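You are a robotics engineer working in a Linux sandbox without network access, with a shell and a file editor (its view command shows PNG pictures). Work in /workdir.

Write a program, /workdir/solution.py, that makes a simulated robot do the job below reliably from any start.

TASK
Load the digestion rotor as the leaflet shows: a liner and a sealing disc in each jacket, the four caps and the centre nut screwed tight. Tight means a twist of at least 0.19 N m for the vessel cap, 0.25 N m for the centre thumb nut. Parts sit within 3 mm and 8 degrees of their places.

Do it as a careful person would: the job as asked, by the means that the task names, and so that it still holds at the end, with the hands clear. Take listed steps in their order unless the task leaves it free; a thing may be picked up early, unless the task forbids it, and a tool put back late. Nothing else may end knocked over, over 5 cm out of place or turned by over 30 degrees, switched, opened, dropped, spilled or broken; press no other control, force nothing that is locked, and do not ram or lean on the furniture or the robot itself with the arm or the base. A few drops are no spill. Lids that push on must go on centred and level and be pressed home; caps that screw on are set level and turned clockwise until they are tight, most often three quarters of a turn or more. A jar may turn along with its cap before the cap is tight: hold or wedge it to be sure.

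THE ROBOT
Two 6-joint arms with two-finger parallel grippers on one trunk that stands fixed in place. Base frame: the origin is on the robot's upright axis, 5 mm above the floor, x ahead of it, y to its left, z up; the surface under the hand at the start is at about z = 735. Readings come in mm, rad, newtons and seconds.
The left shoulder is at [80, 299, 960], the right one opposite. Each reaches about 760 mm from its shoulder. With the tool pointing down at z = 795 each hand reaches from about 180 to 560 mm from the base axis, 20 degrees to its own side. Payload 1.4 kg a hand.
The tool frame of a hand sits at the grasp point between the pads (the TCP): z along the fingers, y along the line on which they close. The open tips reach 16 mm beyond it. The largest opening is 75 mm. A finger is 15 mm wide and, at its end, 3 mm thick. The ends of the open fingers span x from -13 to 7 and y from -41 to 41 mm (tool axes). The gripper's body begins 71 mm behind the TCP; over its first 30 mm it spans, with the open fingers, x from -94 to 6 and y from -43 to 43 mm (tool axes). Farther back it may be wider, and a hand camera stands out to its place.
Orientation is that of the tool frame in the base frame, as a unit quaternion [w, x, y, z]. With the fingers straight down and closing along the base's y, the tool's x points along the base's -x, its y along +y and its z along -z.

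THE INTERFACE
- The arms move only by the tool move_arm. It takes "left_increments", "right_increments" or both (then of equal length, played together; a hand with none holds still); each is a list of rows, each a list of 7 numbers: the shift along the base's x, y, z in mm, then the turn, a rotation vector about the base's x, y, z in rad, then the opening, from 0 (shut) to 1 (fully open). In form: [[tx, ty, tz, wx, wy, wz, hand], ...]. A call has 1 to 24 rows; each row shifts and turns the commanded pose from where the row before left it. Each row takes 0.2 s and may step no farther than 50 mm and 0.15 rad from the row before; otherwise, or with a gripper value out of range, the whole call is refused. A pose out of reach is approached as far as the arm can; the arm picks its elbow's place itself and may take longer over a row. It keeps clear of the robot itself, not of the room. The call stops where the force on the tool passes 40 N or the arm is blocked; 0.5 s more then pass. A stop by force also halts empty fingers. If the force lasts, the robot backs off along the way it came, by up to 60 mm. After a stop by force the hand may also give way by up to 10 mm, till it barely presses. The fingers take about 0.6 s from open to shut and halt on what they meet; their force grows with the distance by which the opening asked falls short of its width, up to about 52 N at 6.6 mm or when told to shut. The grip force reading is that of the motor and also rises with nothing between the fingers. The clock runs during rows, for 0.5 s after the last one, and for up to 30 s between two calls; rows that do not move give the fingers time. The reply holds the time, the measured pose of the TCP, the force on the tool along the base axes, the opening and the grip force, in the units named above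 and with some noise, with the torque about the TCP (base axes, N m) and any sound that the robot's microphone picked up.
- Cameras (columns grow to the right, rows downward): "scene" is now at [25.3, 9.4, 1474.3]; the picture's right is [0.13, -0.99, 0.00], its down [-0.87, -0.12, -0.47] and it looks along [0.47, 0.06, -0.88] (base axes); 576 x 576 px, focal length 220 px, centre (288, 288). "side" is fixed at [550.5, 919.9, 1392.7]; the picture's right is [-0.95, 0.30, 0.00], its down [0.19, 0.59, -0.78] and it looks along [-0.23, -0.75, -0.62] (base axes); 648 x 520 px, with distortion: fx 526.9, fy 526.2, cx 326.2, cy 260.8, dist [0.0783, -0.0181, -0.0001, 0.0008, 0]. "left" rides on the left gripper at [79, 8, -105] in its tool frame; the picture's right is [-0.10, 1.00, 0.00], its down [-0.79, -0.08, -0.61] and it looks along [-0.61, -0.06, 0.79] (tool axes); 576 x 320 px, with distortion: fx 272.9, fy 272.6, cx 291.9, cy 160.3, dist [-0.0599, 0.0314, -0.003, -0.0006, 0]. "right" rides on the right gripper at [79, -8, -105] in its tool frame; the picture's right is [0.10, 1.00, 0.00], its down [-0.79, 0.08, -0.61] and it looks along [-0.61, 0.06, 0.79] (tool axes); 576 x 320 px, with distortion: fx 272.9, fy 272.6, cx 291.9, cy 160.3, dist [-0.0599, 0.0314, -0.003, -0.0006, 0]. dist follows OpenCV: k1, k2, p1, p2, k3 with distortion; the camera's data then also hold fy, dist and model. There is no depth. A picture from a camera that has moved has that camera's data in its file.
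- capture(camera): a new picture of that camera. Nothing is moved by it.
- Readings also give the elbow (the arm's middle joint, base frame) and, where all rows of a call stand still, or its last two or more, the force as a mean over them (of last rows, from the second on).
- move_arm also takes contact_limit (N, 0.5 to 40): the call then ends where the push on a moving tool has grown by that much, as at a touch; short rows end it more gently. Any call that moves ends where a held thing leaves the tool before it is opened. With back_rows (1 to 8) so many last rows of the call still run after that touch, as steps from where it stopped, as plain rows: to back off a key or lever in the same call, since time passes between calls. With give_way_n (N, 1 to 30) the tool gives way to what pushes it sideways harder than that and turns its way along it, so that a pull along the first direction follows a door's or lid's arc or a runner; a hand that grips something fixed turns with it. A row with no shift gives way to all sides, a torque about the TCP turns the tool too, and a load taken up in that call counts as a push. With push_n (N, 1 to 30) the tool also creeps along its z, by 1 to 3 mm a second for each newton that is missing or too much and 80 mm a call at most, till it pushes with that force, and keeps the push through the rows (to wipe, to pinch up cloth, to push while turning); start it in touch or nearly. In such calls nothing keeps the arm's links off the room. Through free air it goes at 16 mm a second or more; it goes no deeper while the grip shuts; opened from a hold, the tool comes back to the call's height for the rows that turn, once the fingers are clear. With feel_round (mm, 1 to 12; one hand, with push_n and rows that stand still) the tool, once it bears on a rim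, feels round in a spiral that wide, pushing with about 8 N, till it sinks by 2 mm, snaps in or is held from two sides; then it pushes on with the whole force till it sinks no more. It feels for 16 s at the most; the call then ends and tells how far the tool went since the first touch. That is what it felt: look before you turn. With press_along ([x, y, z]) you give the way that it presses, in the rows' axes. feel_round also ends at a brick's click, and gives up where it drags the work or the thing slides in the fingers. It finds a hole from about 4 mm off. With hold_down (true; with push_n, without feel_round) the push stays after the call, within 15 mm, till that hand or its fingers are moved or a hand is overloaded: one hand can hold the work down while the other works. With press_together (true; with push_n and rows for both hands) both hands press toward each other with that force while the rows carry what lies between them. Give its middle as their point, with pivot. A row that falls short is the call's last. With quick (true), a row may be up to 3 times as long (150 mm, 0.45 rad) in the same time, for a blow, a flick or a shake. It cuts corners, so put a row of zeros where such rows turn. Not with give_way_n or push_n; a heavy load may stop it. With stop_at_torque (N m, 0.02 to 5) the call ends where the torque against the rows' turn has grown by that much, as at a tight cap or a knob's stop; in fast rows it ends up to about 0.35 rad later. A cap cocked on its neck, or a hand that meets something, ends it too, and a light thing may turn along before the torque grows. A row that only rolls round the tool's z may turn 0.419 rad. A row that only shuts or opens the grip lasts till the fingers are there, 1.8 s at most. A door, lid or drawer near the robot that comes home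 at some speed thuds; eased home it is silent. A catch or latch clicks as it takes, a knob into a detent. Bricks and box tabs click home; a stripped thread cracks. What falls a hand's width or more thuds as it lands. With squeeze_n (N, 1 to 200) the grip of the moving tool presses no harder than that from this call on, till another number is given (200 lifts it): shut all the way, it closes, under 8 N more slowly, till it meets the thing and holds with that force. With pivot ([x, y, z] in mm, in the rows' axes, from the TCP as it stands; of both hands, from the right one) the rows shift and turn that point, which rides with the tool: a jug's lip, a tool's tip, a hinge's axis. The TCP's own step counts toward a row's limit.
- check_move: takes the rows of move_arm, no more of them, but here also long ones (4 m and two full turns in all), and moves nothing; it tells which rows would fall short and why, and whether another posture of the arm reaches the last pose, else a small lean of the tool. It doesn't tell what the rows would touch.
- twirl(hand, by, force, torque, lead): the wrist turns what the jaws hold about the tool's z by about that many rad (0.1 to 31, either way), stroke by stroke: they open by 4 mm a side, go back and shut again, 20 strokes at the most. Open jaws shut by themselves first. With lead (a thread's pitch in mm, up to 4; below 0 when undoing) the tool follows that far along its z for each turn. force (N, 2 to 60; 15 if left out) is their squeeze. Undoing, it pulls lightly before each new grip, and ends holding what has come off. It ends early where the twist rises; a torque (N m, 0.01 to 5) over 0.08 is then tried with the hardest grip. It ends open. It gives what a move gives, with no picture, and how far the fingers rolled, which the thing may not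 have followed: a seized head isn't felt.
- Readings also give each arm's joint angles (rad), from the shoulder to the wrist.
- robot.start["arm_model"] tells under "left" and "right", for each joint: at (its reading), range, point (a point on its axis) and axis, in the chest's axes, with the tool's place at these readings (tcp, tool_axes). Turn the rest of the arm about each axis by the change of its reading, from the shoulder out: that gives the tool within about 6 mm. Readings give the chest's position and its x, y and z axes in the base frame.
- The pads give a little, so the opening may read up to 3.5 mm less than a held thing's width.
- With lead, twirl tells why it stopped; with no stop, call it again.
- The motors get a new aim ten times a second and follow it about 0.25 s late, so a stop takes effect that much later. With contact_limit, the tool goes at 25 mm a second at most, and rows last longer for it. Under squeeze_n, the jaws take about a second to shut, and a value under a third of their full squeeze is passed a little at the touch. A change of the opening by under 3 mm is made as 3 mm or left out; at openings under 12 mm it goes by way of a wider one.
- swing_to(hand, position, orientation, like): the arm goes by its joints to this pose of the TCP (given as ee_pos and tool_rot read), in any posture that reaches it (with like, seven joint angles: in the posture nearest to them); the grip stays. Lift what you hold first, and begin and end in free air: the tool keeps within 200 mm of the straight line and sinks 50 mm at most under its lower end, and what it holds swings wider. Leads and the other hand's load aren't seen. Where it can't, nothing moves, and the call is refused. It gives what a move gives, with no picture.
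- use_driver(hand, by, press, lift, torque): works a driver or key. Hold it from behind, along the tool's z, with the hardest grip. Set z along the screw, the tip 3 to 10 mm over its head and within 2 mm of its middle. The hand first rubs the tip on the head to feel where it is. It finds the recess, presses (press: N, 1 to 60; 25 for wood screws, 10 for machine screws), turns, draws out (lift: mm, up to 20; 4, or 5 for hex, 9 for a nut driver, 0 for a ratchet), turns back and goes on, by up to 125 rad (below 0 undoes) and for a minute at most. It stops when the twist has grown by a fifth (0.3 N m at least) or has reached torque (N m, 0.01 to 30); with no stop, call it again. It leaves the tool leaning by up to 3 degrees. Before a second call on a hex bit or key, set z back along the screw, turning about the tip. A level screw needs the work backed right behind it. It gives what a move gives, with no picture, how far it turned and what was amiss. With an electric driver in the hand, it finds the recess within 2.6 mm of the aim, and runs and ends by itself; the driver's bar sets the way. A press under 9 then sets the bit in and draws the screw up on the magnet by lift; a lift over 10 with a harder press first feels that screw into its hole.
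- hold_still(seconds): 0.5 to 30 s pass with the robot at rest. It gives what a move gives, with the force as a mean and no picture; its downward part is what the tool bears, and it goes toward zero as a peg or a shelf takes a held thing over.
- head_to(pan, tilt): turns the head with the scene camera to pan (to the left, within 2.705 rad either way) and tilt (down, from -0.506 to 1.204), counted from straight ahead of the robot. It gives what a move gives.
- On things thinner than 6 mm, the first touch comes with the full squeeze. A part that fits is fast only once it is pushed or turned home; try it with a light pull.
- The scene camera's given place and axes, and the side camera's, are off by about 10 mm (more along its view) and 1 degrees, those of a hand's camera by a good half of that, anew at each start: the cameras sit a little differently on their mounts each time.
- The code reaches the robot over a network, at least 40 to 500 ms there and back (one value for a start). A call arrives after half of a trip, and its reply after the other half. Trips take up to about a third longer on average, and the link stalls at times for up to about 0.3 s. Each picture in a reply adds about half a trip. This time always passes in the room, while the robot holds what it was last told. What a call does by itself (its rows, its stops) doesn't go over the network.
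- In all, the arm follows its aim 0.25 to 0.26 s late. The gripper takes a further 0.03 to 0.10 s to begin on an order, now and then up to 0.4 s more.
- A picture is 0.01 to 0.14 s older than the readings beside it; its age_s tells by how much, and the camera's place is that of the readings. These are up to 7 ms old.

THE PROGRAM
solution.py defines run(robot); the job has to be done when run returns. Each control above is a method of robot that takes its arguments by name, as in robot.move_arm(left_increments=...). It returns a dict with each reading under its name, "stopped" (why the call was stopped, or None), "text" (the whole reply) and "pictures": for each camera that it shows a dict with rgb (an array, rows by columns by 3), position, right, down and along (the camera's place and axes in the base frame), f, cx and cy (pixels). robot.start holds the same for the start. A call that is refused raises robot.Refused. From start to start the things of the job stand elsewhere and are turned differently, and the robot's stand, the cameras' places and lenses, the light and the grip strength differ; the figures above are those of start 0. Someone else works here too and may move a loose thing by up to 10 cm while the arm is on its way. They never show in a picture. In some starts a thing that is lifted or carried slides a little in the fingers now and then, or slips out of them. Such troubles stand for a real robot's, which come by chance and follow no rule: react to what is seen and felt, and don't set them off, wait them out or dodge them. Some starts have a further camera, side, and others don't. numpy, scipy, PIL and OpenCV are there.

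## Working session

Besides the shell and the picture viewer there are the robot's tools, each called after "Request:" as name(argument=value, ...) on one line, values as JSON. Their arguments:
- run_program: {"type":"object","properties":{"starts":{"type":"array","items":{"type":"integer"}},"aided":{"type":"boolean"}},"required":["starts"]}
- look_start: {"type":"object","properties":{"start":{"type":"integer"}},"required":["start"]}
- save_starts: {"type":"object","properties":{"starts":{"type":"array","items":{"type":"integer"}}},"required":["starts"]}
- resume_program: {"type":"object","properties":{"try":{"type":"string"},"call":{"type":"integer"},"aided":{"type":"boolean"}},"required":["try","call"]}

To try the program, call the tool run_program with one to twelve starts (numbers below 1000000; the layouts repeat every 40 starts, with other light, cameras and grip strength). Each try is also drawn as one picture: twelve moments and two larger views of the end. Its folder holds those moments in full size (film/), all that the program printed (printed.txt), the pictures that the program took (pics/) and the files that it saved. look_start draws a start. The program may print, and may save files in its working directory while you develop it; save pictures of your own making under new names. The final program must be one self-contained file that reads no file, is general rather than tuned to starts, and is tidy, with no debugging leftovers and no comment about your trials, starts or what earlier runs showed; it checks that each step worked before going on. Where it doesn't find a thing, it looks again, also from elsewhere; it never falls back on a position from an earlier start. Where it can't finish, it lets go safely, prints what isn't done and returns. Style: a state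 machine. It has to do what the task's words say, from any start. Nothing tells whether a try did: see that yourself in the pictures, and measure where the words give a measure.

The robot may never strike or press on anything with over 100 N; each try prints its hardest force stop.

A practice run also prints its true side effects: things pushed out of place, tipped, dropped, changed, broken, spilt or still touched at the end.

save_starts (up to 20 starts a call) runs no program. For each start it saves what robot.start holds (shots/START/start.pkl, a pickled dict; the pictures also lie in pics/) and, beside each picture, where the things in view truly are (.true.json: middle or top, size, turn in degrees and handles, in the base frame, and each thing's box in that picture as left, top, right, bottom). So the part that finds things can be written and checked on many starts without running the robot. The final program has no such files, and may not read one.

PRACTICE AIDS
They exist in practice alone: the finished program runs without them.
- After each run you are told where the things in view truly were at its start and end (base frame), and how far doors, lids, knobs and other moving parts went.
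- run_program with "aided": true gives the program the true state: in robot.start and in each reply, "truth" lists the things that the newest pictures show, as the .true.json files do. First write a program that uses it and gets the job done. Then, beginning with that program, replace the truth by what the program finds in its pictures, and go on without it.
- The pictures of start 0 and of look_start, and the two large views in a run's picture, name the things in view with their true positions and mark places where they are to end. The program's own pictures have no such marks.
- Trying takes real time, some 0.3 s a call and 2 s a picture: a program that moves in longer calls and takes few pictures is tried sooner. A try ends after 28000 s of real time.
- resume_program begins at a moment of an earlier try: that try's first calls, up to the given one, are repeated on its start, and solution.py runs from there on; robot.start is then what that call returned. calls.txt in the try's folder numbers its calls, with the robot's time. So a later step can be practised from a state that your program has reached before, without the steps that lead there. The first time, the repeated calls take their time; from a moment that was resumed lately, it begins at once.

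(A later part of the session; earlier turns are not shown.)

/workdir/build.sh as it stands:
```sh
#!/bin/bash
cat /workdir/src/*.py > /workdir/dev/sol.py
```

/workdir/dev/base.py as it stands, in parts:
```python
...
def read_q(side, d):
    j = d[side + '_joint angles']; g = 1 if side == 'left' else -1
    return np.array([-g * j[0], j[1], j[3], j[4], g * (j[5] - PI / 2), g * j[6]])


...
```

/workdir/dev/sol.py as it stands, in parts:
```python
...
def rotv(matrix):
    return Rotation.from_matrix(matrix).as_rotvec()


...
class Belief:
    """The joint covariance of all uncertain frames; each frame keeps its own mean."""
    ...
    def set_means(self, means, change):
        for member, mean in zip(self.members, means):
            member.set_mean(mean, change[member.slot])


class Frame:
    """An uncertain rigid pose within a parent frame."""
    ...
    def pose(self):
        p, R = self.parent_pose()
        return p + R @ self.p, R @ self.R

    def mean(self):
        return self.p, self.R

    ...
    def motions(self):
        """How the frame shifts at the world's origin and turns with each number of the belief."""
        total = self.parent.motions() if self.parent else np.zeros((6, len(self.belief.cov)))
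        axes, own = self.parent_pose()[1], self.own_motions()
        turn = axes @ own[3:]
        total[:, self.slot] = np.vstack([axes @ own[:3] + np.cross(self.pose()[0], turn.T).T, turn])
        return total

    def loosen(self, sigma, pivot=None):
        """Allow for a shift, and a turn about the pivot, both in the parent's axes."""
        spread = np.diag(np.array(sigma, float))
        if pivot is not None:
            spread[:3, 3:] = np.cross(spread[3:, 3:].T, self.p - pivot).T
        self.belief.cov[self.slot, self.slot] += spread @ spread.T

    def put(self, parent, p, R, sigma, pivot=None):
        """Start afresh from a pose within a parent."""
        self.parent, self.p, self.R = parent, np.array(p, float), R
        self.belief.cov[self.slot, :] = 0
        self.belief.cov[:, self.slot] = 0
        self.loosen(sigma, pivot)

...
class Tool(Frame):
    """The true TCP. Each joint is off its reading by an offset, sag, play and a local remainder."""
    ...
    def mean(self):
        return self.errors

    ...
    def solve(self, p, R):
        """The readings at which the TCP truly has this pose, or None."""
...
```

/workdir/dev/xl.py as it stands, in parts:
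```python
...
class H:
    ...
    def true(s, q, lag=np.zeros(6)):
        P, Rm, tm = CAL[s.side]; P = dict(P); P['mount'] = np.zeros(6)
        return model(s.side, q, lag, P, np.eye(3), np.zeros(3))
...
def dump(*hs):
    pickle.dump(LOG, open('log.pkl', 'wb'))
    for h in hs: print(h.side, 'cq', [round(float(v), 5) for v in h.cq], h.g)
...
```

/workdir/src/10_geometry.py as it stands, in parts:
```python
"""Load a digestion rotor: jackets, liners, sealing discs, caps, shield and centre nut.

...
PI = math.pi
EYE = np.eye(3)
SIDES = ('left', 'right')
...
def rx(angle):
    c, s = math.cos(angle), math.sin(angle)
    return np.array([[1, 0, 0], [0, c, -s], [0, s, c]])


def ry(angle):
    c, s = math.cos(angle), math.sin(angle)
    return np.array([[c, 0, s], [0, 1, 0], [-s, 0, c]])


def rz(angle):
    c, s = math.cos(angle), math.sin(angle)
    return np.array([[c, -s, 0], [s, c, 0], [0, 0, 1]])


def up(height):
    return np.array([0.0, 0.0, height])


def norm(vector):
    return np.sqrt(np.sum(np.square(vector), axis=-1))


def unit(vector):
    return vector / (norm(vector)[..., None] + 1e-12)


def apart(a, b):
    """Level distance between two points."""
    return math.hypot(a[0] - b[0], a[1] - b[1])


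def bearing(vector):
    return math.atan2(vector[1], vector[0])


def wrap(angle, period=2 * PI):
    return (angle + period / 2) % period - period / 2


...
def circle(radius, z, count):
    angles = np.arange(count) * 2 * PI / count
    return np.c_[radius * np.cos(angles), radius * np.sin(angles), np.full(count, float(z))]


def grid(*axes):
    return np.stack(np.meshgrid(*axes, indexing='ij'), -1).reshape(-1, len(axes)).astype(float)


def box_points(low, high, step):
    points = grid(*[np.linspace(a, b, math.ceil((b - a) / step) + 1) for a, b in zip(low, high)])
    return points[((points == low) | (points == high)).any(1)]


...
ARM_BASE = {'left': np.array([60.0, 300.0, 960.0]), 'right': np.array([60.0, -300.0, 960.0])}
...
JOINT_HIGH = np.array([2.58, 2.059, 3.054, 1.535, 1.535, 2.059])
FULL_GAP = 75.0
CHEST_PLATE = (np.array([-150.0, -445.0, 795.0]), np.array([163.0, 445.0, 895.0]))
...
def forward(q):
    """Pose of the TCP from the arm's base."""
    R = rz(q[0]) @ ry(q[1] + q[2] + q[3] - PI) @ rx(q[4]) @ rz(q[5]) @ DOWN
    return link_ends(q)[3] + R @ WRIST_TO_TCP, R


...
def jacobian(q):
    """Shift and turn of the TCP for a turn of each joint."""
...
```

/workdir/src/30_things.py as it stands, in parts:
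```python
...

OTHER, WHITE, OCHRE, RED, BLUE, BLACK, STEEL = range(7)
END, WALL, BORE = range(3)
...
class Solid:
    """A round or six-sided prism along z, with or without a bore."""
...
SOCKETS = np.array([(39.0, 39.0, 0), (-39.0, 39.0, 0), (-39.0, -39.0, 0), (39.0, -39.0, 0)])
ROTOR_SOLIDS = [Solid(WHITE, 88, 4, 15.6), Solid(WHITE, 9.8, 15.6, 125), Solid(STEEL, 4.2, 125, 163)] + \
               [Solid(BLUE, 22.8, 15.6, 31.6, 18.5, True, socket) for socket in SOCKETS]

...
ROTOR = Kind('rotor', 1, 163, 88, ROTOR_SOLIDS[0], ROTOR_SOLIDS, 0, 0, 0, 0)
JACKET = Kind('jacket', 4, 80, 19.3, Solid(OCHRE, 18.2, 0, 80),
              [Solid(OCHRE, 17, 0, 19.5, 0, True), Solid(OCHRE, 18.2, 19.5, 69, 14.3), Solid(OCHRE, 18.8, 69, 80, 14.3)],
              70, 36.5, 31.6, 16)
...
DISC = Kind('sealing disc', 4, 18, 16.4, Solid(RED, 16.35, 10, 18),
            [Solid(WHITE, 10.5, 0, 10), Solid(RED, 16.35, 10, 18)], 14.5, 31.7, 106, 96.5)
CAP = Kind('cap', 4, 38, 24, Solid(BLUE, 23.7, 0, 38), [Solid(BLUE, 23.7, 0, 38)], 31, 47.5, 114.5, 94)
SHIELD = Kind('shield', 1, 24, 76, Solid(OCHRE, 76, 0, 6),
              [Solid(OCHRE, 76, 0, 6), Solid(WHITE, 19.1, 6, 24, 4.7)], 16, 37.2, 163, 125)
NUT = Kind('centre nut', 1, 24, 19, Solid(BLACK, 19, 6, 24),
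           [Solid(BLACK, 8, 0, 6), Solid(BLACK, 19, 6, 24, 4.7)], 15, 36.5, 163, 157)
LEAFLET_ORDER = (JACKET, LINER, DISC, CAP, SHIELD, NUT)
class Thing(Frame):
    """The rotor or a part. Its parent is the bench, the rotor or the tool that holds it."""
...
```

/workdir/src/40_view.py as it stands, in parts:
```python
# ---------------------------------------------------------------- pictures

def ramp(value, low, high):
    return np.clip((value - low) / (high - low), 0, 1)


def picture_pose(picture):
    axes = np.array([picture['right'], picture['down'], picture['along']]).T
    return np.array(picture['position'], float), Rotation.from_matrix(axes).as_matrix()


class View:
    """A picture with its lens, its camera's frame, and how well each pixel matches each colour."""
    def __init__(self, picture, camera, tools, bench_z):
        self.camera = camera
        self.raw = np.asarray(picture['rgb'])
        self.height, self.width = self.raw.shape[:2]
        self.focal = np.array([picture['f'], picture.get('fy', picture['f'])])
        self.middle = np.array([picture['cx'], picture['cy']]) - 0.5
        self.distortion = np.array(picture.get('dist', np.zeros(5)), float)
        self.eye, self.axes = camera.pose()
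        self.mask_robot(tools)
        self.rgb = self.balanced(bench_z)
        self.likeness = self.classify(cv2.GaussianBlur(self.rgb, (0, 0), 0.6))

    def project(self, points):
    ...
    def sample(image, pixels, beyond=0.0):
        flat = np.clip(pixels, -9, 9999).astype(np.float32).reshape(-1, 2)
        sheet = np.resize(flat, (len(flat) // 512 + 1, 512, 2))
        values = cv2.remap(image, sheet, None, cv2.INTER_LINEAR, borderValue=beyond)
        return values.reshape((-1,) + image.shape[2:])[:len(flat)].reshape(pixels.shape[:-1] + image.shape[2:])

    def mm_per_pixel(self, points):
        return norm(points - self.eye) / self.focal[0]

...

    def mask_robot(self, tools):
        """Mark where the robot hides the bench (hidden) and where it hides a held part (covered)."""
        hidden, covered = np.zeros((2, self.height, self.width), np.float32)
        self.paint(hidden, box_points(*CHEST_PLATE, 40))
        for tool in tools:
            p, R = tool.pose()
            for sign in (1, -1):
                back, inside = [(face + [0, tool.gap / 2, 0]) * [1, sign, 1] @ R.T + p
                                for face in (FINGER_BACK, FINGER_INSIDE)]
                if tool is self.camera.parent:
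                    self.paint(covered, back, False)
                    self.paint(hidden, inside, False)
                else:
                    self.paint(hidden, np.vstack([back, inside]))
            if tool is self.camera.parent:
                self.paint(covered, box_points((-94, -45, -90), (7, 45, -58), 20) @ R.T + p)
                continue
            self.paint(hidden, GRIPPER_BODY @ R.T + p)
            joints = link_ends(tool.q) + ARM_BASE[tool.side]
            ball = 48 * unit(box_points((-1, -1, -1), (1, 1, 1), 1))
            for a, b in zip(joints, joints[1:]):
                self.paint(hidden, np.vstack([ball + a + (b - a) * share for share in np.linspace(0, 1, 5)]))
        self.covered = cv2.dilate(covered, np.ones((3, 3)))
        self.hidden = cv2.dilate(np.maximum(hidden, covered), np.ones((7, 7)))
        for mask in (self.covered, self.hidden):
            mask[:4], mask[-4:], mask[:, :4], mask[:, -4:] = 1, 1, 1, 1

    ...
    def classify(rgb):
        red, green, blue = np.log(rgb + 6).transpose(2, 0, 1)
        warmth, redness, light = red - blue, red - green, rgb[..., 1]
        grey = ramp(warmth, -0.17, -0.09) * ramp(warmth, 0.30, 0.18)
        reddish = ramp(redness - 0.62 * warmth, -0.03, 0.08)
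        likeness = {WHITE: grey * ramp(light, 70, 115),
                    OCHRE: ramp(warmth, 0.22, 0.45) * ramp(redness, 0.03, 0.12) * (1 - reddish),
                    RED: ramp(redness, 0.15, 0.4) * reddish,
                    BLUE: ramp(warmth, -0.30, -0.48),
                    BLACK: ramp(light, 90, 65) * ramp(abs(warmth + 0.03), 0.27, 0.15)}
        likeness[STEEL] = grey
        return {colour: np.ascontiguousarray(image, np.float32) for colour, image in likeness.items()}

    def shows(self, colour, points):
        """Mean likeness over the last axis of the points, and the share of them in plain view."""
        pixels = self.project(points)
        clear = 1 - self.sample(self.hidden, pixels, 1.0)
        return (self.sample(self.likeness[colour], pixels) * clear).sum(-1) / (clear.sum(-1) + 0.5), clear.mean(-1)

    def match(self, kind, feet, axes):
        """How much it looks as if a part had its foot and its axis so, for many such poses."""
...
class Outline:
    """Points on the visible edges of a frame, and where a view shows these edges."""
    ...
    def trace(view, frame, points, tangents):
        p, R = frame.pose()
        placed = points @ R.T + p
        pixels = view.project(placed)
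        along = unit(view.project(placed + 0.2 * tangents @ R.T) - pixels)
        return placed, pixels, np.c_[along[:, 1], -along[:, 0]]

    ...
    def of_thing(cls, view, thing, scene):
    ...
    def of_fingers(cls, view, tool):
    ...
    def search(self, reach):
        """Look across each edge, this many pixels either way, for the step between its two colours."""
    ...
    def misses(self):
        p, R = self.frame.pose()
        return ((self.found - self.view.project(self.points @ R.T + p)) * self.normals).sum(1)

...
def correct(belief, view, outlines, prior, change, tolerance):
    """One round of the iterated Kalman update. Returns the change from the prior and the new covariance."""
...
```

View /workdir/v/a.png

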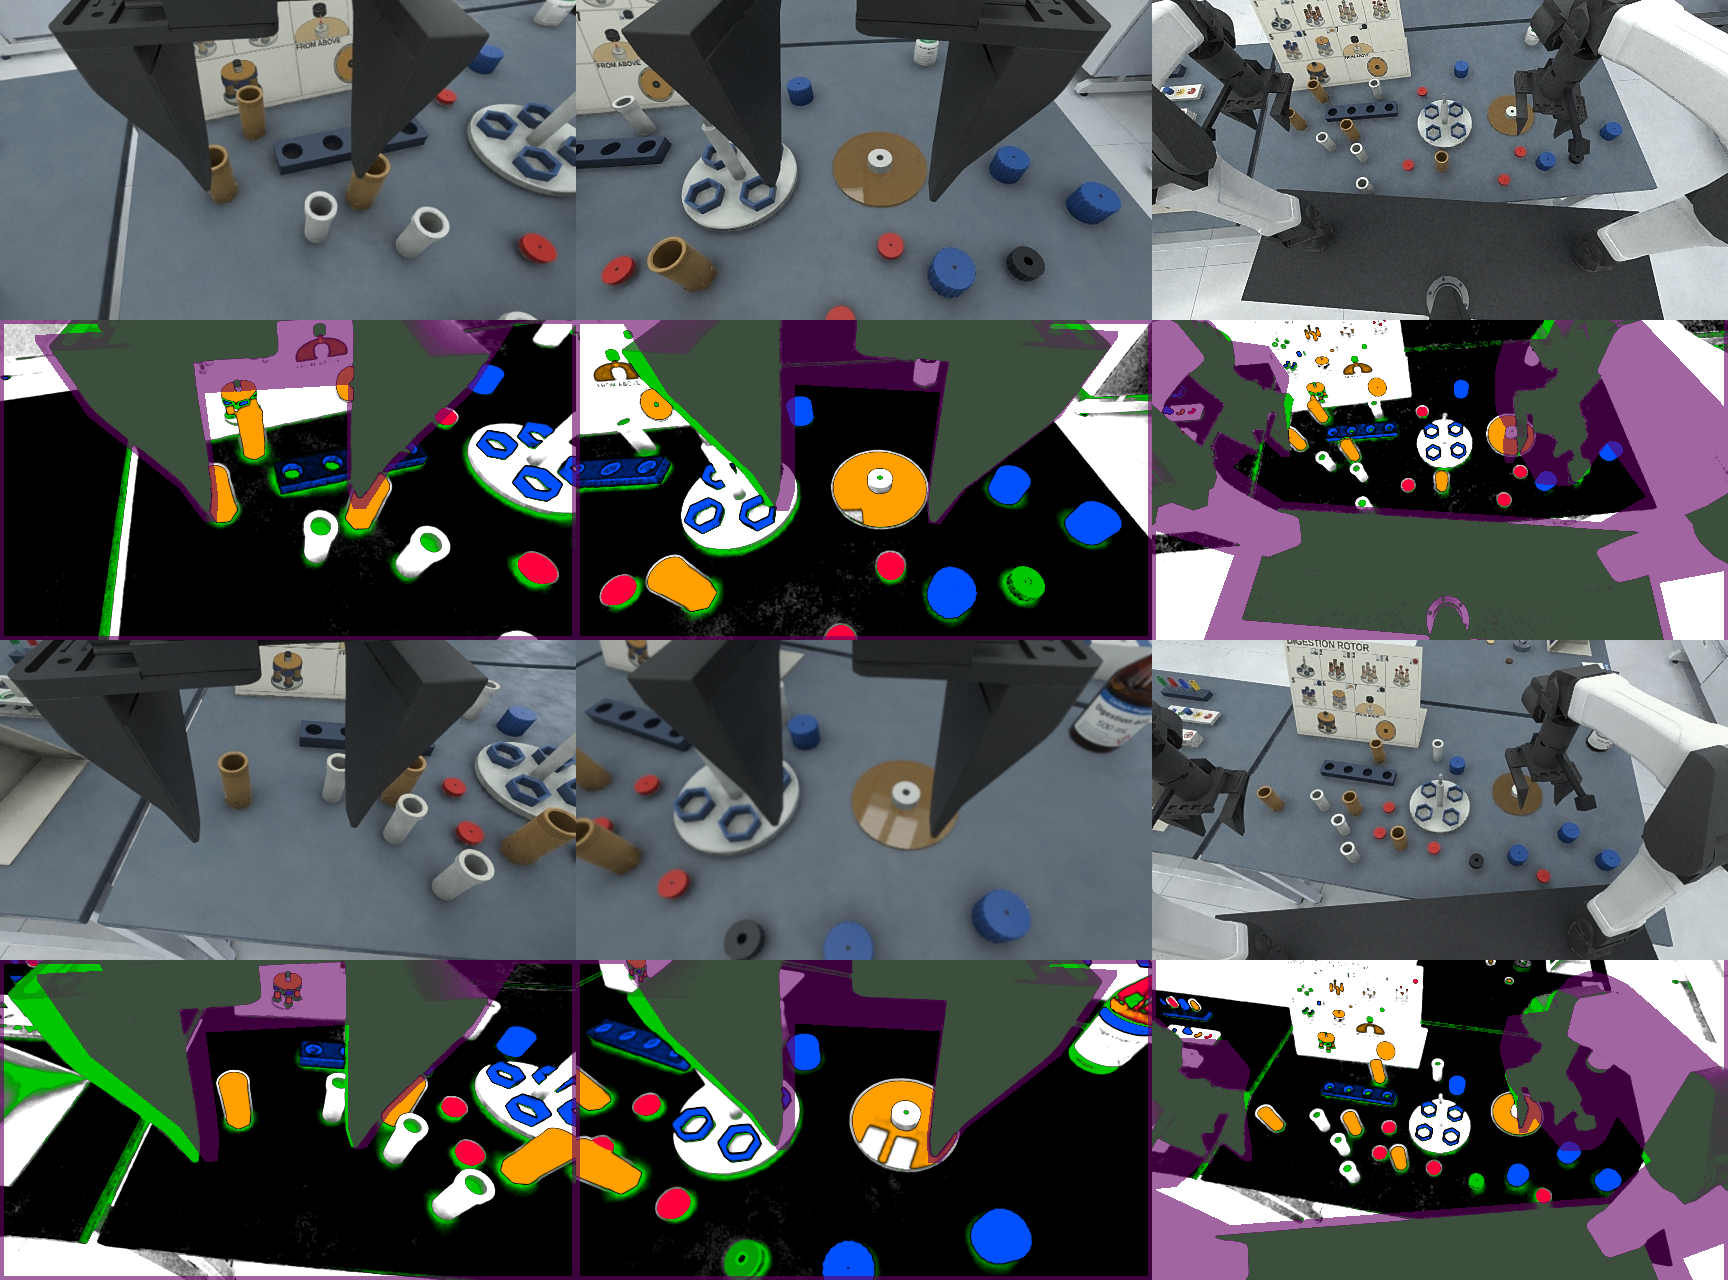

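```bash
cd /workdir; python3 - <<'EOF'
import re
p='src/30_things.py'; s=open(p).read()
s=s.replace("OTHER, WHITE, OCHRE, RED, BLUE, BLACK, STEEL = range(7)","OTHER, WHITE, OCHRE, RED, BLUE, NAVY, BLACK, STEEL = range(8)").replace("Solid(BLUE, 22.8","Solid(NAVY, 22.8")
open(p,'w').write(s)
p='src/40_view.py'; s=open(p).read()
s=s.replace("BLUE: ramp(warmth, -0.30, -0.48),","BLUE: ramp(warmth, -0.40, -0.62),\n                    NAVY: ramp(warmth, -0.28, -0.45),")
s=s.replace("BLACK: ramp(light, 90, 65) * ramp(abs(warmth + 0.03), 0.27, 0.15)}","BLACK: ramp(light, 98, 74) * ramp(abs(warmth), 0.22, 0.12)}")
s=s.replace("box_points((-94, -45, -90), (7, 45, -58), 20)","box_points((-20, -45, -90), (7, 45, -58), 20)")
s=s.replace("self.mask_robot(tools)\n        self.rgb","self.tools = tools\n        self.mask_robot()\n        self.rgb").replace("def mask_robot(self, tools)","def mask_robot(self)").replace("for tool in tools:","for tool in self.tools:")
open(p,'w').write(s)
EOF
cat > src/50_world.py <<'EOF'
# ---------------------------------------------------------------- finding and tracking things

def read_angles(side, reply):
    """Joint readings, sharpened with the finer reading of the TCP's place."""
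    joints, sign = reply[side + '_joint angles'], 1 if side == 'left' else -1
    q = np.array([-sign * joints[0], joints[1], joints[3], joints[4], sign * (joints[5] - PI / 2), sign * joints[6]])
    shifts = jacobian(q)[:3]
    error = reply[side + '_ee_pos'] - ARM_BASE[side] - forward(q)[0]
    return q + shifts.T @ np.linalg.solve(shifts @ shifts.T + EYE * 170.0 ** 2, error)


def workspace(step):
    """Points of the bench, in its frame, on which a part may stand."""
    spots = grid(np.arange(110, 860, step), np.arange(-860, 900, step), [0])
    return spots[np.hypot(spots[:, 0] - ARM_BASE['left'][0], abs(spots[:, 1]) - ARM_BASE['left'][1]) < 810]


def window(middle, reach, step):
    steps = np.arange(-(reach // step), reach // step + 1) * step
    return middle + grid(steps, steps, [0])


def resting_poses(kind, tumbled):
    """Ways in which a part can rest: its foot as seen from the spot under its middle, and its axes."""
    poses = [(np.zeros(3), EYE)]
    if tumbled and kind is not SHIELD:
        if kind in (DISC, CAP, NUT):
            poses.append((up(kind.height), rx(PI)))
        for angle in np.arange(24) * PI / 12:
            poses.append((rz(angle) @ [-kind.height / 2, 0, (kind.radius + kind.body.radius) / 2], rz(angle) @ ry(PI / 2)))
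    return poses


class World:
    """Where everything is, as far as the pictures have shown."""
    SOCKET_RIMS = np.vstack([np.vstack([circle(20.6, 31.6, 6), circle(23.8, 31.6, 6) @ rz(PI / 6)]) + socket
                             for socket in SOCKETS])

    def __init__(self, start):
        self.belief = belief = Belief()
        self.bench = Frame(belief, None, up(738), EYE, [0, 0, 10, 0, 0, 0])
        self.head = Frame(belief, None, np.zeros(3), EYE, np.zeros(6))
        self.tools = {side: Tool(belief, side, read_angles(side, start)) for side in SIDES}
        self.cameras = {'scene': Frame(belief, self.head, np.zeros(3), EYE, [10, 10, 16, .02, .02, .02])}
        for side, tool in self.tools.items():
            (p, R), (eye, axes) = forward(tool.q), picture_pose(start['pictures'][side])
            self.cameras[side] = Frame(belief, tool, (eye - ARM_BASE[side] - p) @ R, R.T @ axes, [7, 6, 8, .012, .012, .012])
        self.rotor = Thing(belief, ROTOR)
        self.parts = [Thing(belief, kind) for kind in LEAFLET_ORDER for _ in range(kind.count)]
        self.mounts_known = set()
        self.dismissed = []     # places where a close look found no part of the kind expected there

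    def located(self):
        return [thing for thing in [self.rotor] + self.parts if thing.parent]

    def loose(self, kind=None):
        return [part for part in self.parts if part.parent is self.bench and kind in (None, part.kind)]

    def wanted(self, kind=None):
        return [part for part in self.parts if kind in (None, part.kind) and
                (part.parent is None or part.parent is self.bench and part.missed)]

    def observe(self, name, picture, tumbled=False):
        if name == 'scene':
            self.head.p, self.head.R = picture_pose(picture)
        view = View(picture, self.cameras[name], self.tools.values(), self.bench.p[2])
        if name in SIDES and name not in self.mounts_known:
            self.find_fingers(view)
        self.track(view)
        if self.rotor.missed or self.rotor.parent is None:
            self.find_rotor(view)
        if self.rotor.parent and self.doubt(view, self.rotor) < 8:
            for kind in LEAFLET_ORDER:
                if self.wanted(kind):
                    self.find_parts(view, kind, tumbled)
        return view

    def doubt(self, view, thing):
        """Uncertainty in mm of a thing's place across the line of sight."""
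        relative, centre = thing.motions() - view.camera.motions(), thing.centre()
        shift = relative[:3] + np.cross(relative[3:].T, centre).T
        across = np.cross(shift.T, unit(centre - view.eye)).T
        return math.sqrt(np.trace(across @ self.belief.cov @ across.T))

    def fit(self, view, things, marks=(), fingers=False, reaches=(6, 4, 2.5, 2)):
        """Fit the outlines of things to a view. Returns each one's support and the covariance to adopt."""
        belief, tool = self.belief, view.camera.parent
        prior, change, cov, outlines = belief.means(), np.zeros(len(belief.cov)), belief.cov, []
        for tolerance in (40, 8) if marks else ():
            change, _ = correct(belief, view, marks, prior, change, tolerance)
        for count, reach in enumerate(reaches):
            if count % 2 == 0:
                scene = [thing for thing in self.located() if not thing.missed or thing in things]
                outlines = [Outline.of_thing(view, thing, scene) for thing in things]
                outlines = [outline for outline in outlines if len(outline.points) >= 12]
                outlines += [Outline.of_fingers(view, tool)] if fingers else []
            for outline in outlines:
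                outline.search(reach)
            for tolerance in (reach, 0.55 * reach):
                change, cov = correct(belief, view, outlines, prior, change, tolerance)
        return {outline.frame: outline.support() for outline in outlines}, cov

    def undo(self, view, means):
        self.belief.set_means(means, np.zeros(len(self.belief.cov)))
        view.eye, view.axes = view.camera.pose()

    def find_fingers(self, view):
        """Learn how the camera sits on its hand from where it shows the fingers."""
        camera, tool = view.camera, view.camera.parent
        outline = Outline.of_fingers(view, tool)
        placed, _, normals = Outline.trace(view, tool, outline.points, outline.tangents)
        shifts = grid(*[np.arange(-20, 21, 2.0)] * 3)
        pixels = view.project(placed - (shifts @ tool.pose()[1].T)[:, None])
        inward, dark = 4 * normals * outline.darker[:, None], view.likeness[BLACK]
        scores = (view.sample(dark, pixels + inward) - view.sample(dark, pixels - inward)).mean(1)
        camera.p = camera.p + shifts[np.argmax(scores - (norm(shifts) / 100) ** 2)]
        support, cov = self.fit(view, [], fingers=True)
        if support[tool] > 0.6:
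            self.belief.cov = cov
            self.mounts_known.add(tool.side)
        view.mask_robot()

    def rotor_scores(self, view, spots, yaws):
        """How much it looks as if the rotor, with what it carries, stood on each spot at each yaw."""
        spots = (spots + self.bench.p)[:, None]
        plate, visible = view.shows(WHITE, spots + circle(82, 15.6, 24))
        plate = plate - view.shows(WHITE, spots + circle(100, 10, 24))[0]
        marks = [(NAVY, self.SOCKET_RIMS)]
        for kind in (JACKET, CAP):
            cores = [part.p + circle(10, z, 4) for part in self.parts if part.parent is self.rotor and part.kind is kind
                     for z in (0.4 * kind.height, 0.8 * kind.height)]
            marks += [(kind.body.colour, np.vstack(cores))] if cores else []
        scores = [plate + sum(view.shows(colour, spots + points @ rz(yaw).T)[0] for colour, points in marks) / len(marks)
                  for yaw in yaws]
        return np.array(scores).T / 2 * ramp(visible, 0.1, 0.4)[:, None]

    def best_rotor_pose(self, view, spots, yaws):
        scores = self.rotor_scores(view, spots, yaws)
        spot, yaw = np.unravel_index(scores.argmax(), scores.shape)
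        return scores.max(), spots[spot], yaws[yaw]

    def rough_mark(self, view, thing):
        """Where its colours put a thing on the bench whose place is too unsure for its edges to be found."""
        doubt, scale = self.doubt(view, thing), view.mm_per_pixel(thing.centre())
        if thing.parent is not self.bench or doubt < 1.5 * scale:
            return None
        spots = window(thing.p, min(3.5 * doubt + 4, 80), max(1.5, doubt / 6))
        if thing is self.rotor:
            score, spot, _ = self.best_rotor_pose(view, spots, [bearing(thing.R[:, 0])])
        else:
            scores = view.match(thing.kind, spots + self.bench.p, thing.R[:, 2])
            scores = scores - 0.01 * (norm(spots - thing.p) / doubt) ** 2
            score, spot = scores.max(), spots[scores.argmax()]
        if score < 0.35:
            return None
        middle = up((thing.kind.body.bottom + thing.kind.body.top) / 2)
        mark = Outline(view, thing, np.array([middle, middle]), None, None, None)
        mark.found, mark.normals = view.project(self.bench.p + spot + thing.R @ middle), np.eye(2)
        mark.trust = np.full(2, 0.1)
        return mark

    def track(self, view):
        """Confirm and sharpen the places of the things in view; those that are not there count as missed."""
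        tool = view.camera.parent
        things = []
        for thing in self.located():
            offset = thing.centre() - view.eye
            if thing.parent is tool:
                thing.loosen([.7, .15, .7, .006, .02, .006], GRIP_POINT)
            elif thing.parent is self.bench:
                thing.loosen([.1, .1, 0, 0, 0, .002])
            if (tool is self.head or norm(offset) < 450) and offset @ view.axes[:, 2] > 0.45 * norm(offset):
                things.append(thing)
        marks = [mark for mark in (self.rough_mark(view, thing) for thing in things) if mark]
        fingers = tool is not self.head and tool.gap > 30 and all(part.parent is not tool for part in self.parts)
        means = self.belief.means()
        while True:
            support, cov = self.fit(view, things, [mark for mark in marks if mark.frame in things], fingers)
            things = [thing for thing in things if thing in support]
            for thing in things:
                thing.support, thing.missed = support[thing], support[thing] < 0.42
            if not any(thing.missed for thing in things):
                break
            things = [thing for thing in things if not thing.missed]
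            self.undo(view, means)
        self.belief.cov = cov
        for thing in things:
            thing.seen_in = view

    def try_poses(self, view, thing, parent, poses, sigma, needed, pivot=None):
        """Fit a thing from each of several poses and keep the best, if its outline has the needed support."""
        belief = self.belief
        former, means, cov, best = thing.parent, belief.means(), belief.cov, (needed, None, None)
        for p, R in poses:
            belief.cov = cov.copy()
            thing.put(parent, p, R, sigma, pivot)
            support, fitted = self.fit(view, [thing])
            if support.get(thing, 0) > best[0]:
                best = support[thing], belief.means(), fitted
            self.undo(view, means)
        if best[1] is None:
            thing.parent, belief.cov = former, cov
            return False
        self.undo(view, best[1])
        belief.cov, thing.support, thing.seen_in, thing.missed = best[2], best[0], view, False
        return True

    def find_rotor(self, view):
        rotor = self.rotor
        yaw = bearing(rotor.R[:, 0]) if rotor.parent else 0.0
        spots = window(rotor.p, 150, 7) if rotor.parent else workspace(8)
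        spots = spots[np.argsort(-self.rotor_scores(view, spots, [yaw])[:, 0])[:40]]
        _, spot, yaw = self.best_rotor_pose(view, spots, yaw + np.arange(-18, 18) * PI / 36)
        score, spot, yaw = self.best_rotor_pose(view, window(spot, 8, 2), yaw + np.arange(-3, 4) * PI / 120)
        if rotor.parent:
            turned = wrap(yaw - bearing(rotor.R[:, 0]), PI / 2)
            yaws = bearing(rotor.R[:, 0]) + turned + np.array([0, -PI / 2 * np.sign(turned)])
        else:
            yaws = [yaw, yaw + PI / 2]
        if score > 0.25:
            self.try_poses(view, rotor, self.bench, [(spot, rz(yaw)) for yaw in yaws], [30, 30, 0, 0, 0, .2], 0.5)

    def find_parts(self, view, kind, tumbled):
        """Search the view for parts of a kind that are not yet found or no longer where they were."""
        spots = workspace(3 if view.camera.parent is self.head else 2.5)
        middles = spots + self.bench.p + up((kind.body.bottom + kind.body.top) / 2 if not tumbled else 15)
        near = (view.mm_per_pixel(middles) < 1.6) | (view.camera.parent is self.head)
        spots, middles = spots[near], middles[near]
        spots = spots[view.shows(kind.body.colour, middles[:, None] + circle(0.5 * kind.body.radius, 0, 3))[0] > 0.3]
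        for other in self.located():
            if other.parent is self.bench and not other.missed:
                spots = spots[norm(spots[:, :2] - other.centre()[:2]) > other.kind.radius + kind.radius - 6]
        if view.camera.parent is self.head:
            for place in [place for dismissed, place in self.dismissed if dismissed is kind]:
                spots = spots[norm(spots[:, :2] - place[:2]) > 20]
        spots = spots[::len(spots) // 6000 + 1]
        poses = resting_poses(kind, tumbled)
        scores = np.array([view.match(kind, self.bench.p + spots + foot, R[:, 2]) for foot, R in poses]).T
        scores[:, 1:] -= 0.05
        for _ in range(kind.count + 3):
            if not self.wanted(kind) or not scores.size or scores.max() < 0.3:
                return
            spot = spots[scores.max(1).argmax()]
            here = np.flatnonzero(norm(spots - spot) < kind.radius + 18)
            local = scores[here]
            ranked = [0] + [k for k in np.argsort(-local.max(0))[:4] if k and local[:, k].max() > local.max() - 0.1]
            guesses = [(spots[here[local[:, k].argmax()]] + poses[k][0], poses[k][1]) for k in ranked]
            part = min(self.wanted(kind), key=lambda part: apart(part.p, spot) if part.parent else 130)
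            if self.try_poses(view, part, self.bench, guesses, [20, 20, .2, .003, .003, .3], 1.15 - min(0.6, local.max())):
                part.flats_known = False
            scores[here] = 0

    def find_flats(self, view, jacket):
        """Find how a jacket's six-sided foot is turned about its axis."""
        R, scores, angles = jacket.R, [], np.arange(20) * PI / 60
        for angle in angles:
            jacket.R = R @ rz(angle)
            outline = Outline.of_thing(view, jacket, self.located())
            foot = outline.points[:, 2] < 19
            if foot.sum() < 10:
                jacket.R = R
                return
            outline.search(2)
            scores.append(np.mean((outline.trust * np.exp(-0.5 * (outline.misses() / 0.7) ** 2))[foot]))
        jacket.R = R @ rz(angles[np.argmax(np.roll(scores, 1) + 2 * np.array(scores) + np.roll(scores, -1))])
        jacket.flats_known = True


EOF
sed -i 's/^FULL_GAP = 75.0/FULL_GAP = 75.0\nGRIP_POINT = np.array([1.5, 0.0, 10.5])/' src/10_geometry.py
./build.sh
cat > dev/dbg.py <<'EOF'
"""drawing helpers (development only)"""
import numpy as np, cv2
def overlay(S, W, view, sc=2):
    im=cv2.resize(np.clip(view.rgb,0,255).astype(np.uint8),None,fx=sc,fy=sc,interpolation=cv2.INTER_CUBIC)
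    scene=W.located(); labels=[]
    hand=view.camera.parent is not W.head
    outs=[S.Outline.of_thing(view,t,[u for u in scene if not u.missed or u is t]) for t in scene if (t.centre()-view.eye)@view.axes[:,2]>20]
    if hand: outs.append(S.Outline.of_fingers(view,view.camera.parent))
    for o in outs:
        if len(o.points)<1: continue
        o.search(2); px=S.Outline.trace(view,o.frame,o.points,o.tangents)[1]; good=(o.trust>0.15)&(abs(o.misses())<1.3)
        for u,g in zip(px,good): cv2.circle(im,tuple(int(round((v+.5)*sc*16-8)) for v in u),12,(0,255,0) if g else (255,0,255),-1,cv2.LINE_AA,4)
        if hasattr(o.frame,'kind'): labels.append((px.mean(0)*sc,'%s%d%s'%(o.frame.kind.name.split()[-1][0],100*o.support(),'!' if o.frame.missed else '')))
    if hand: im=np.ascontiguousarray(im[::-1,::-1])
    for u,t in labels:
        if hand: u=np.array(im.shape[1::-1])-u
        cv2.putText(im,t,(int(u[0])+8,int(u[1])-8),0,.4,(255,255,0),1,cv2.LINE_AA)
    return im
NAMES={'pressure jacket':'jacket','sample liner':'liner','sealing disc':'sealing disc','vessel cap':'cap','rotor shield':'shield'}
EOF
cat > dev/t2.py <<'EOF'
import os; os.environ['OMP_NUM_THREADS']='1'
import sol as S; from sol import *
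import pickle, sys, json, glob, time
from PIL import Image
from dbg import *
np.set_printoptions(precision=1,suppress=True,linewidth=200)
ims=[]
for k in sys.argv[1:]:
    d=pickle.load(open(f'../shots/{k}/start.pkl','rb')); T=json.load(open(glob.glob(f'../shots/{k}/pics/*scene*.true.json')[0]))['things']
    W=World(d); t0=time.time(); r=[]
    for n in ('scene','right','left'):
        v=W.observe(n,d['pictures'][n]); r.append(overlay(S,W,v,2 if n=='scene' else 1.3))
    print(k,'t %.1f'%(time.time()-t0),'bench %.1f'%W.bench.p[2],T[0]['foot_top_z'][0],'rotor',W.rotor.p,'%.2f %.2f'%(bearing(W.rotor.R[:,0]),W.rotor.support),'mount',[W.cameras[s].p for s in SIDES],W.mounts_known,'wanted',[p.kind.name for p in W.wanted()])
    out=[]
    for p in W.loose():
        e=min([apart(p.centre(),t['centre']) for t in T if NAMES[t['name']]==p.kind.name]+[999]); out.append('%s%d:%d'%(p.kind.name.split()[-1][0],100*p.support,e))
    print('    ',*out)
    a=np.vstack(r[1:]); ims.append(np.hstack([r[0][200:200+a.shape[0],100:1050],a]))
Image.fromarray(np.vstack(ims[:2])).save('../v/a.png')
EOF
cd dev; python3 t2.py 5 22
```

```text
5 t 1.5 bench 730.8 730.0 rotor [443.5  33.2   0. ] -1.42 0.90 mount [array([  79. ,    8.6, -102.9]), array([ 72.3, -10.6, -98.2])] {'left', 'right'} wanted ['cap']
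     j98:4 j98:4 j99:5 j96:5 l99:4 l98:4 l100:3 l91:6 d97:3 d100:3 d100:3 d100:4 c100:5 c100:118 c98:4 s99:4 n75:999
22 t 1.5 bench 736.5 742.0 rotor [440.9 -49.4   0. ] 1.31 0.84 mount [array([  72.9,    3.6, -101.2]), array([ 73.1, -11.9, -99. ])] {'left', 'right'} wanted []
     j100:2 j95:4 j99:2 j99:3 l97:4 l98:1 l98:1 l99:2 d100:9 d100:2 d100:5 d100:4 c100:10 c100:7 c100:7 c96:106 s95:8 n88:999
```

View /workdir/v/a.png

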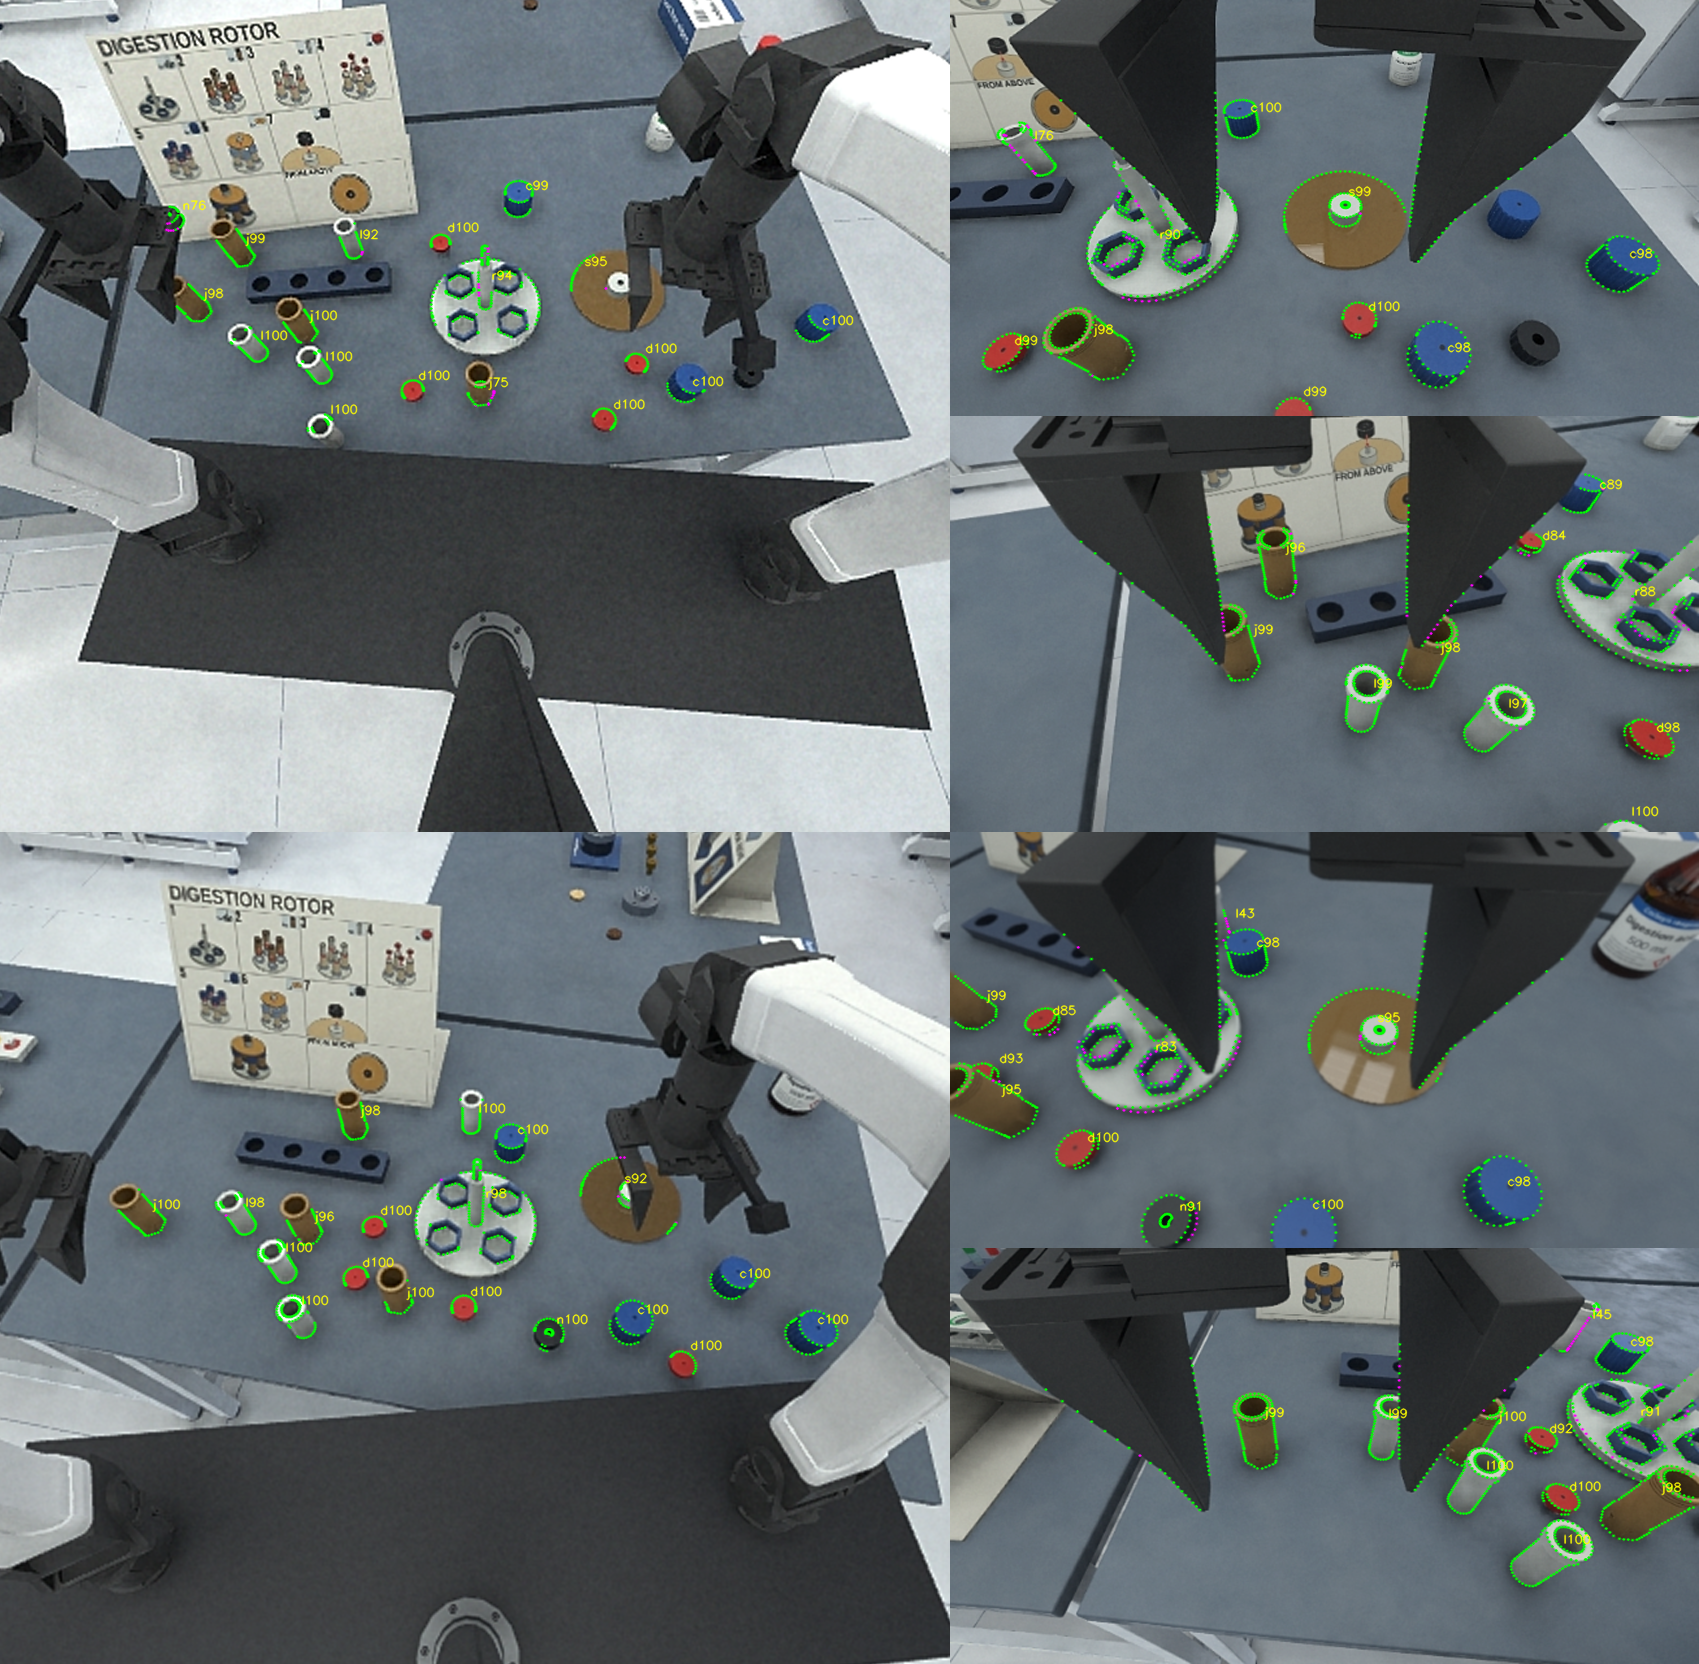

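```bash
cd /workdir; cat > dev/t3.py <<'EOF'
import os; os.environ['OMP_NUM_THREADS']='1'
import sol as S; from sol import *
import pickle, sys, json, glob, time
from dbg import *
np.set_printoptions(precision=0,suppress=True,linewidth=200)
LAY={}
for k in range(40):
    d=pickle.load(open(f'../shots/{k}/start.pkl','rb')); T=[]
    for f in glob.glob(f'../shots/{k}/pics/*.true.json'):
        for t in json.load(open(f))['things']:
            if all(t['centre']!=u['centre'] for u in T): T.append(t)
    W=World(d)
    for n in ('scene','right','left'): v=W.observe(n,d['pictures'][n])
    out=[];E=[]
    for p in W.loose():
        c=[np.array(t['centre'])-p.centre() for t in T if NAMES.get(t['name'])==p.kind.name]
        e=min(c,key=norm) if c else np.full(3,99)
        if norm(e)<25: E.append(e)
        if p.support<.8 or (norm(e)>25 and p.kind not in (CAP,NUT)): out.append('%s%d:%d'%(p.kind.name.split()[-1][0],100*p.support,norm(e)))
    e=np.median(E,0)
    print(k,e,'rotor',W.rotor.p[:2],'%.2f %.2f'%(bearing(W.rotor.R[:,0])%PI,W.rotor.support),len(W.mounts_known),''.join(p.kind.name.split()[-1][0] for p in W.wanted()),*out)
    LAY[k]=dict(z=T[0]['foot_top_z'][0],rotor=W.rotor.p+e*[1,1,0],yaw=bearing(W.rotor.R[:,0]),T=T,found=[(p.kind.name,p.p+e*[1,1,0],p.support) for p in W.loose()])
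pickle.dump(LAY,open('lay.pkl','wb'))
EOF
cd dev; python3 t3.py
```

```text
0 [6. 4. 5.] rotor [429.  63.] 1.49 0.89 2 dcc
1 [ 2.  1. -1.] rotor [456. -75.] 1.47 0.82 2 c
2 [-3. -4.  5.] rotor [487. -68.] 1.44 0.89 2 cn l56:234 s57:6
3 [ 2. -3.  3.] rotor [482. 141.] 1.68 0.77 1 s j83:245 l79:5 l78:345 n76:171
4 [4. 5. 2.] rotor [440.  -5.] 1.42 0.86 2 ccs
5 [-4.  2. -1.] rotor [443.  33.] 1.72 0.90 2 c n75:171
6 [-5.  3.  1.] rotor [436. -54.] 1.42 0.87 2 jllcccs
7 [-5.  2.  8.] rotor [424.  -3.] 1.62 0.92 0 c j62:14 l60:118 l77:199 s63:9
8 [ 9. 12.  4.] rotor [537. -65.] 1.53 0.84 1 cccs n71:171
9 [ 5. -2. -0.] rotor [412.  18.] 1.50 0.90 2 dcn j58:304 l85:184 l85:286 l92:220 l94:142
10 [-1. -2. -1.] rotor [427.  48.] 1.34 0.80 1 jls j10:295 j73:249 l69:393 l86:235 l85:553
11 [-13.   1.   8.] rotor [587. -26.] 1.38 0.96 1 c
12 [ 3. -1.  5.] rotor [478.  93.] 1.72 0.83 2 jccs j14:197 l71:513
13 [ 3. -2.  4.] rotor [453. 116.] 1.72 0.73 2 j l58:466 l79:592 s65:480
14 [ 4. -0.  2.] rotor [433. 159.] 1.84 0.87 1 jldcccn l95:316
15 [ 9. -4.  3.] rotor [496.  91.] 1.61 0.96 2 jj l75:25 l77:401
16 [-8. -2.  7.] rotor [463. -32.] 1.34 0.89 1 s n67:171
17 [2. 1. 4.] rotor [413. 147.] 1.70 0.91 2 jjdccs j91:35 l82:198 l63:1253 l70:301
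18 [ 3.  0. -2.] rotor [456. 116.] 1.53 0.83 1 jjlllcs
19 [-8. -3.  5.] rotor [477. 130.] 1.70 0.89 2 j l75:247 l63:172 l94:202 l74:628 n64:171
20 [1. 3. 2.] rotor [479.  14.] 1.46 0.86 2 cc n77:171
21 [-22.   5.   1.] rotor [412. -20.] 1.58 0.94 0 jlldccs j98:25 l15:291 l69:24
22 [3. 2. 5.] rotor [441. -49.] 1.31 0.84 2 
23 [-3. -3.  9.] rotor [540. 162.] 1.68 0.97 2 cccs n76:171
24 [-9.  5.  3.] rotor [437.  12.] 1.43 0.93 2 jlllddccc j92:29 d100:28
25 [2. 3. 9.] rotor [519.  37.] 1.40 0.99 2 ccs n61:171
26 [-1. -3.  3.] rotor [481. 100.] 1.59 0.80 1 jjccs
27 [ 2. -2.  5.] rotor [427.  10.] 1.57 0.87 2 jccs l61:101 l64:173
28 [ 7.  0. -1.] rotor [497. -31.] 1.58 0.90 2 jjldcc l70:314
29 [-10.   1.   1.] rotor [447.  54.] 1.70 0.89 1 jcccs l84:224 n74:171
30 [ 1. -4.  3.] rotor [449. 147.] 1.57 0.93 2 s j68:359 l78:295 l72:504 n78:171
31 [-3. -1.  4.] rotor [482. 157.] 1.80 0.93 2 js j73:39 l59:370 l66:242 n75:171
32 [0. 6. 2.] rotor [445. -95.] 1.38 0.92 1 jjdccs l78:330 l61:97 n76:171
33 [ 4. 11.  4.] rotor [522. -46.] 1.53 1.00 2 dcs l55:376 n63:171
34 [1. 1. 5.] rotor [499. -66.] 1.36 0.89 1 cs
35 [4. 3. 6.] rotor [ 505. -123.] 1.38 0.61 1 dcccs l61:499
36 [-5.  5.  3.] rotor [500. 215.] 1.76 0.88 2 jlccs l80:402
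37 [-1.  1.  3.] rotor [426. -53.] 1.45 0.86 2 lccc l27:465 l70:221
38 [ -2. -16.   6.] rotor [529. 269.] 0.18 0.88 2 dcccsn
39 [-10.   8.   5.] rotor [ 461. -130.] 1.37 0.92 2 c
```

```bash
cd /workdir; cat > dev/t4.py <<'EOF'
import os; os.environ['OMP_NUM_THREADS']='1'
import sol as S; from sol import *
import pickle, sys
from dbg import *
from PIL import Image
np.set_printoptions(precision=1,suppress=True,linewidth=200)
ims=[];M=[]
for k in range(40):
    d=pickle.load(open(f'../shots/{k}/start.pkl','rb')); W=World(d)
    for n in SIDES:
        c=W.cameras[n]; p0,R0=c.p,c.R
        v=View(d['pictures'][n],c,W.tools.values(),738); W.find_fingers(v)
        if n not in W.mounts_known:
            print(k,n,d[n+'_finger_gap'],c.p-p0, np.median(v.rgb[250:280][v.covered[250:280]>0],0)); ims.append(overlay(S,W,v,0.75))
        else: M.append(np.r_[c.p-p0,np.degrees(rotv(c.R@R0.T))])
print(np.mean(M,0),np.std(M,0))
ims=ims[:8]
if ims:
    while len(ims)%4: ims.append(0*ims[0])
    Image.fromarray(np.vstack([np.hstack(ims[i:i+4]) for i in range(0,len(ims),4)])).save('../v/a.png')
EOF
cd dev; python3 t4.py
```

```text
3 left 74.9 [-4.   2.3  7.6] [43.9 46.6 47.7]
7 left 74.9 [-4.  -0.1  0.7] [42.  43.8 44.5]
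7 right 74.9 [-7.4  1.7 -1. ] [42.5 44.3 45.8]
8 left 75.0 [-3.5  3.6  3.7] [47.  49.8 49.7]
10 left 74.9 [ 4.3  1.5 -4.1] [47.  48.1 47.8]
11 right 75.1 [ 4.7  6.7 -1. ] [43.4 45.9 46.5]
14 right 74.9 [ 4.8 -1.1 -3.9] [44.5 47.  46.5]
16 right 75.0 [ 4.3  9.  -2.2] [43.4 45.9 49.2]
18 right 75.0 [-1.7  3.8  7.3] [45.2 47.3 48.8]
21 left 75.0 [-5.1  2.2  5.6] [42.5 43.7 44.1]
21 right 75.0 [-4.6 -4.3  6.3] [44.3 44.5 44.8]
26 right 75.0 [-4.1 -1.4 -3.3] [48.5 52.4 56.3]
29 right 75.1 [-1.   1.3  0.1] [46.4 48.4 49.3]
32 left 74.9 [ 3.5 -4.1  6.7] [45.2 47.  47.1]
34 left 74.9 [-2.2 -4.1 -0.8] [49.  51.7 53.1]
35 right 75.0 [-11.9  -0.8  21.6] [50.  52.4 52.4]
[-1.  -0.3  0.7  0.   0.1  0. ] [4.6 2.8 5.4 0.3 0.3 0.2]
```

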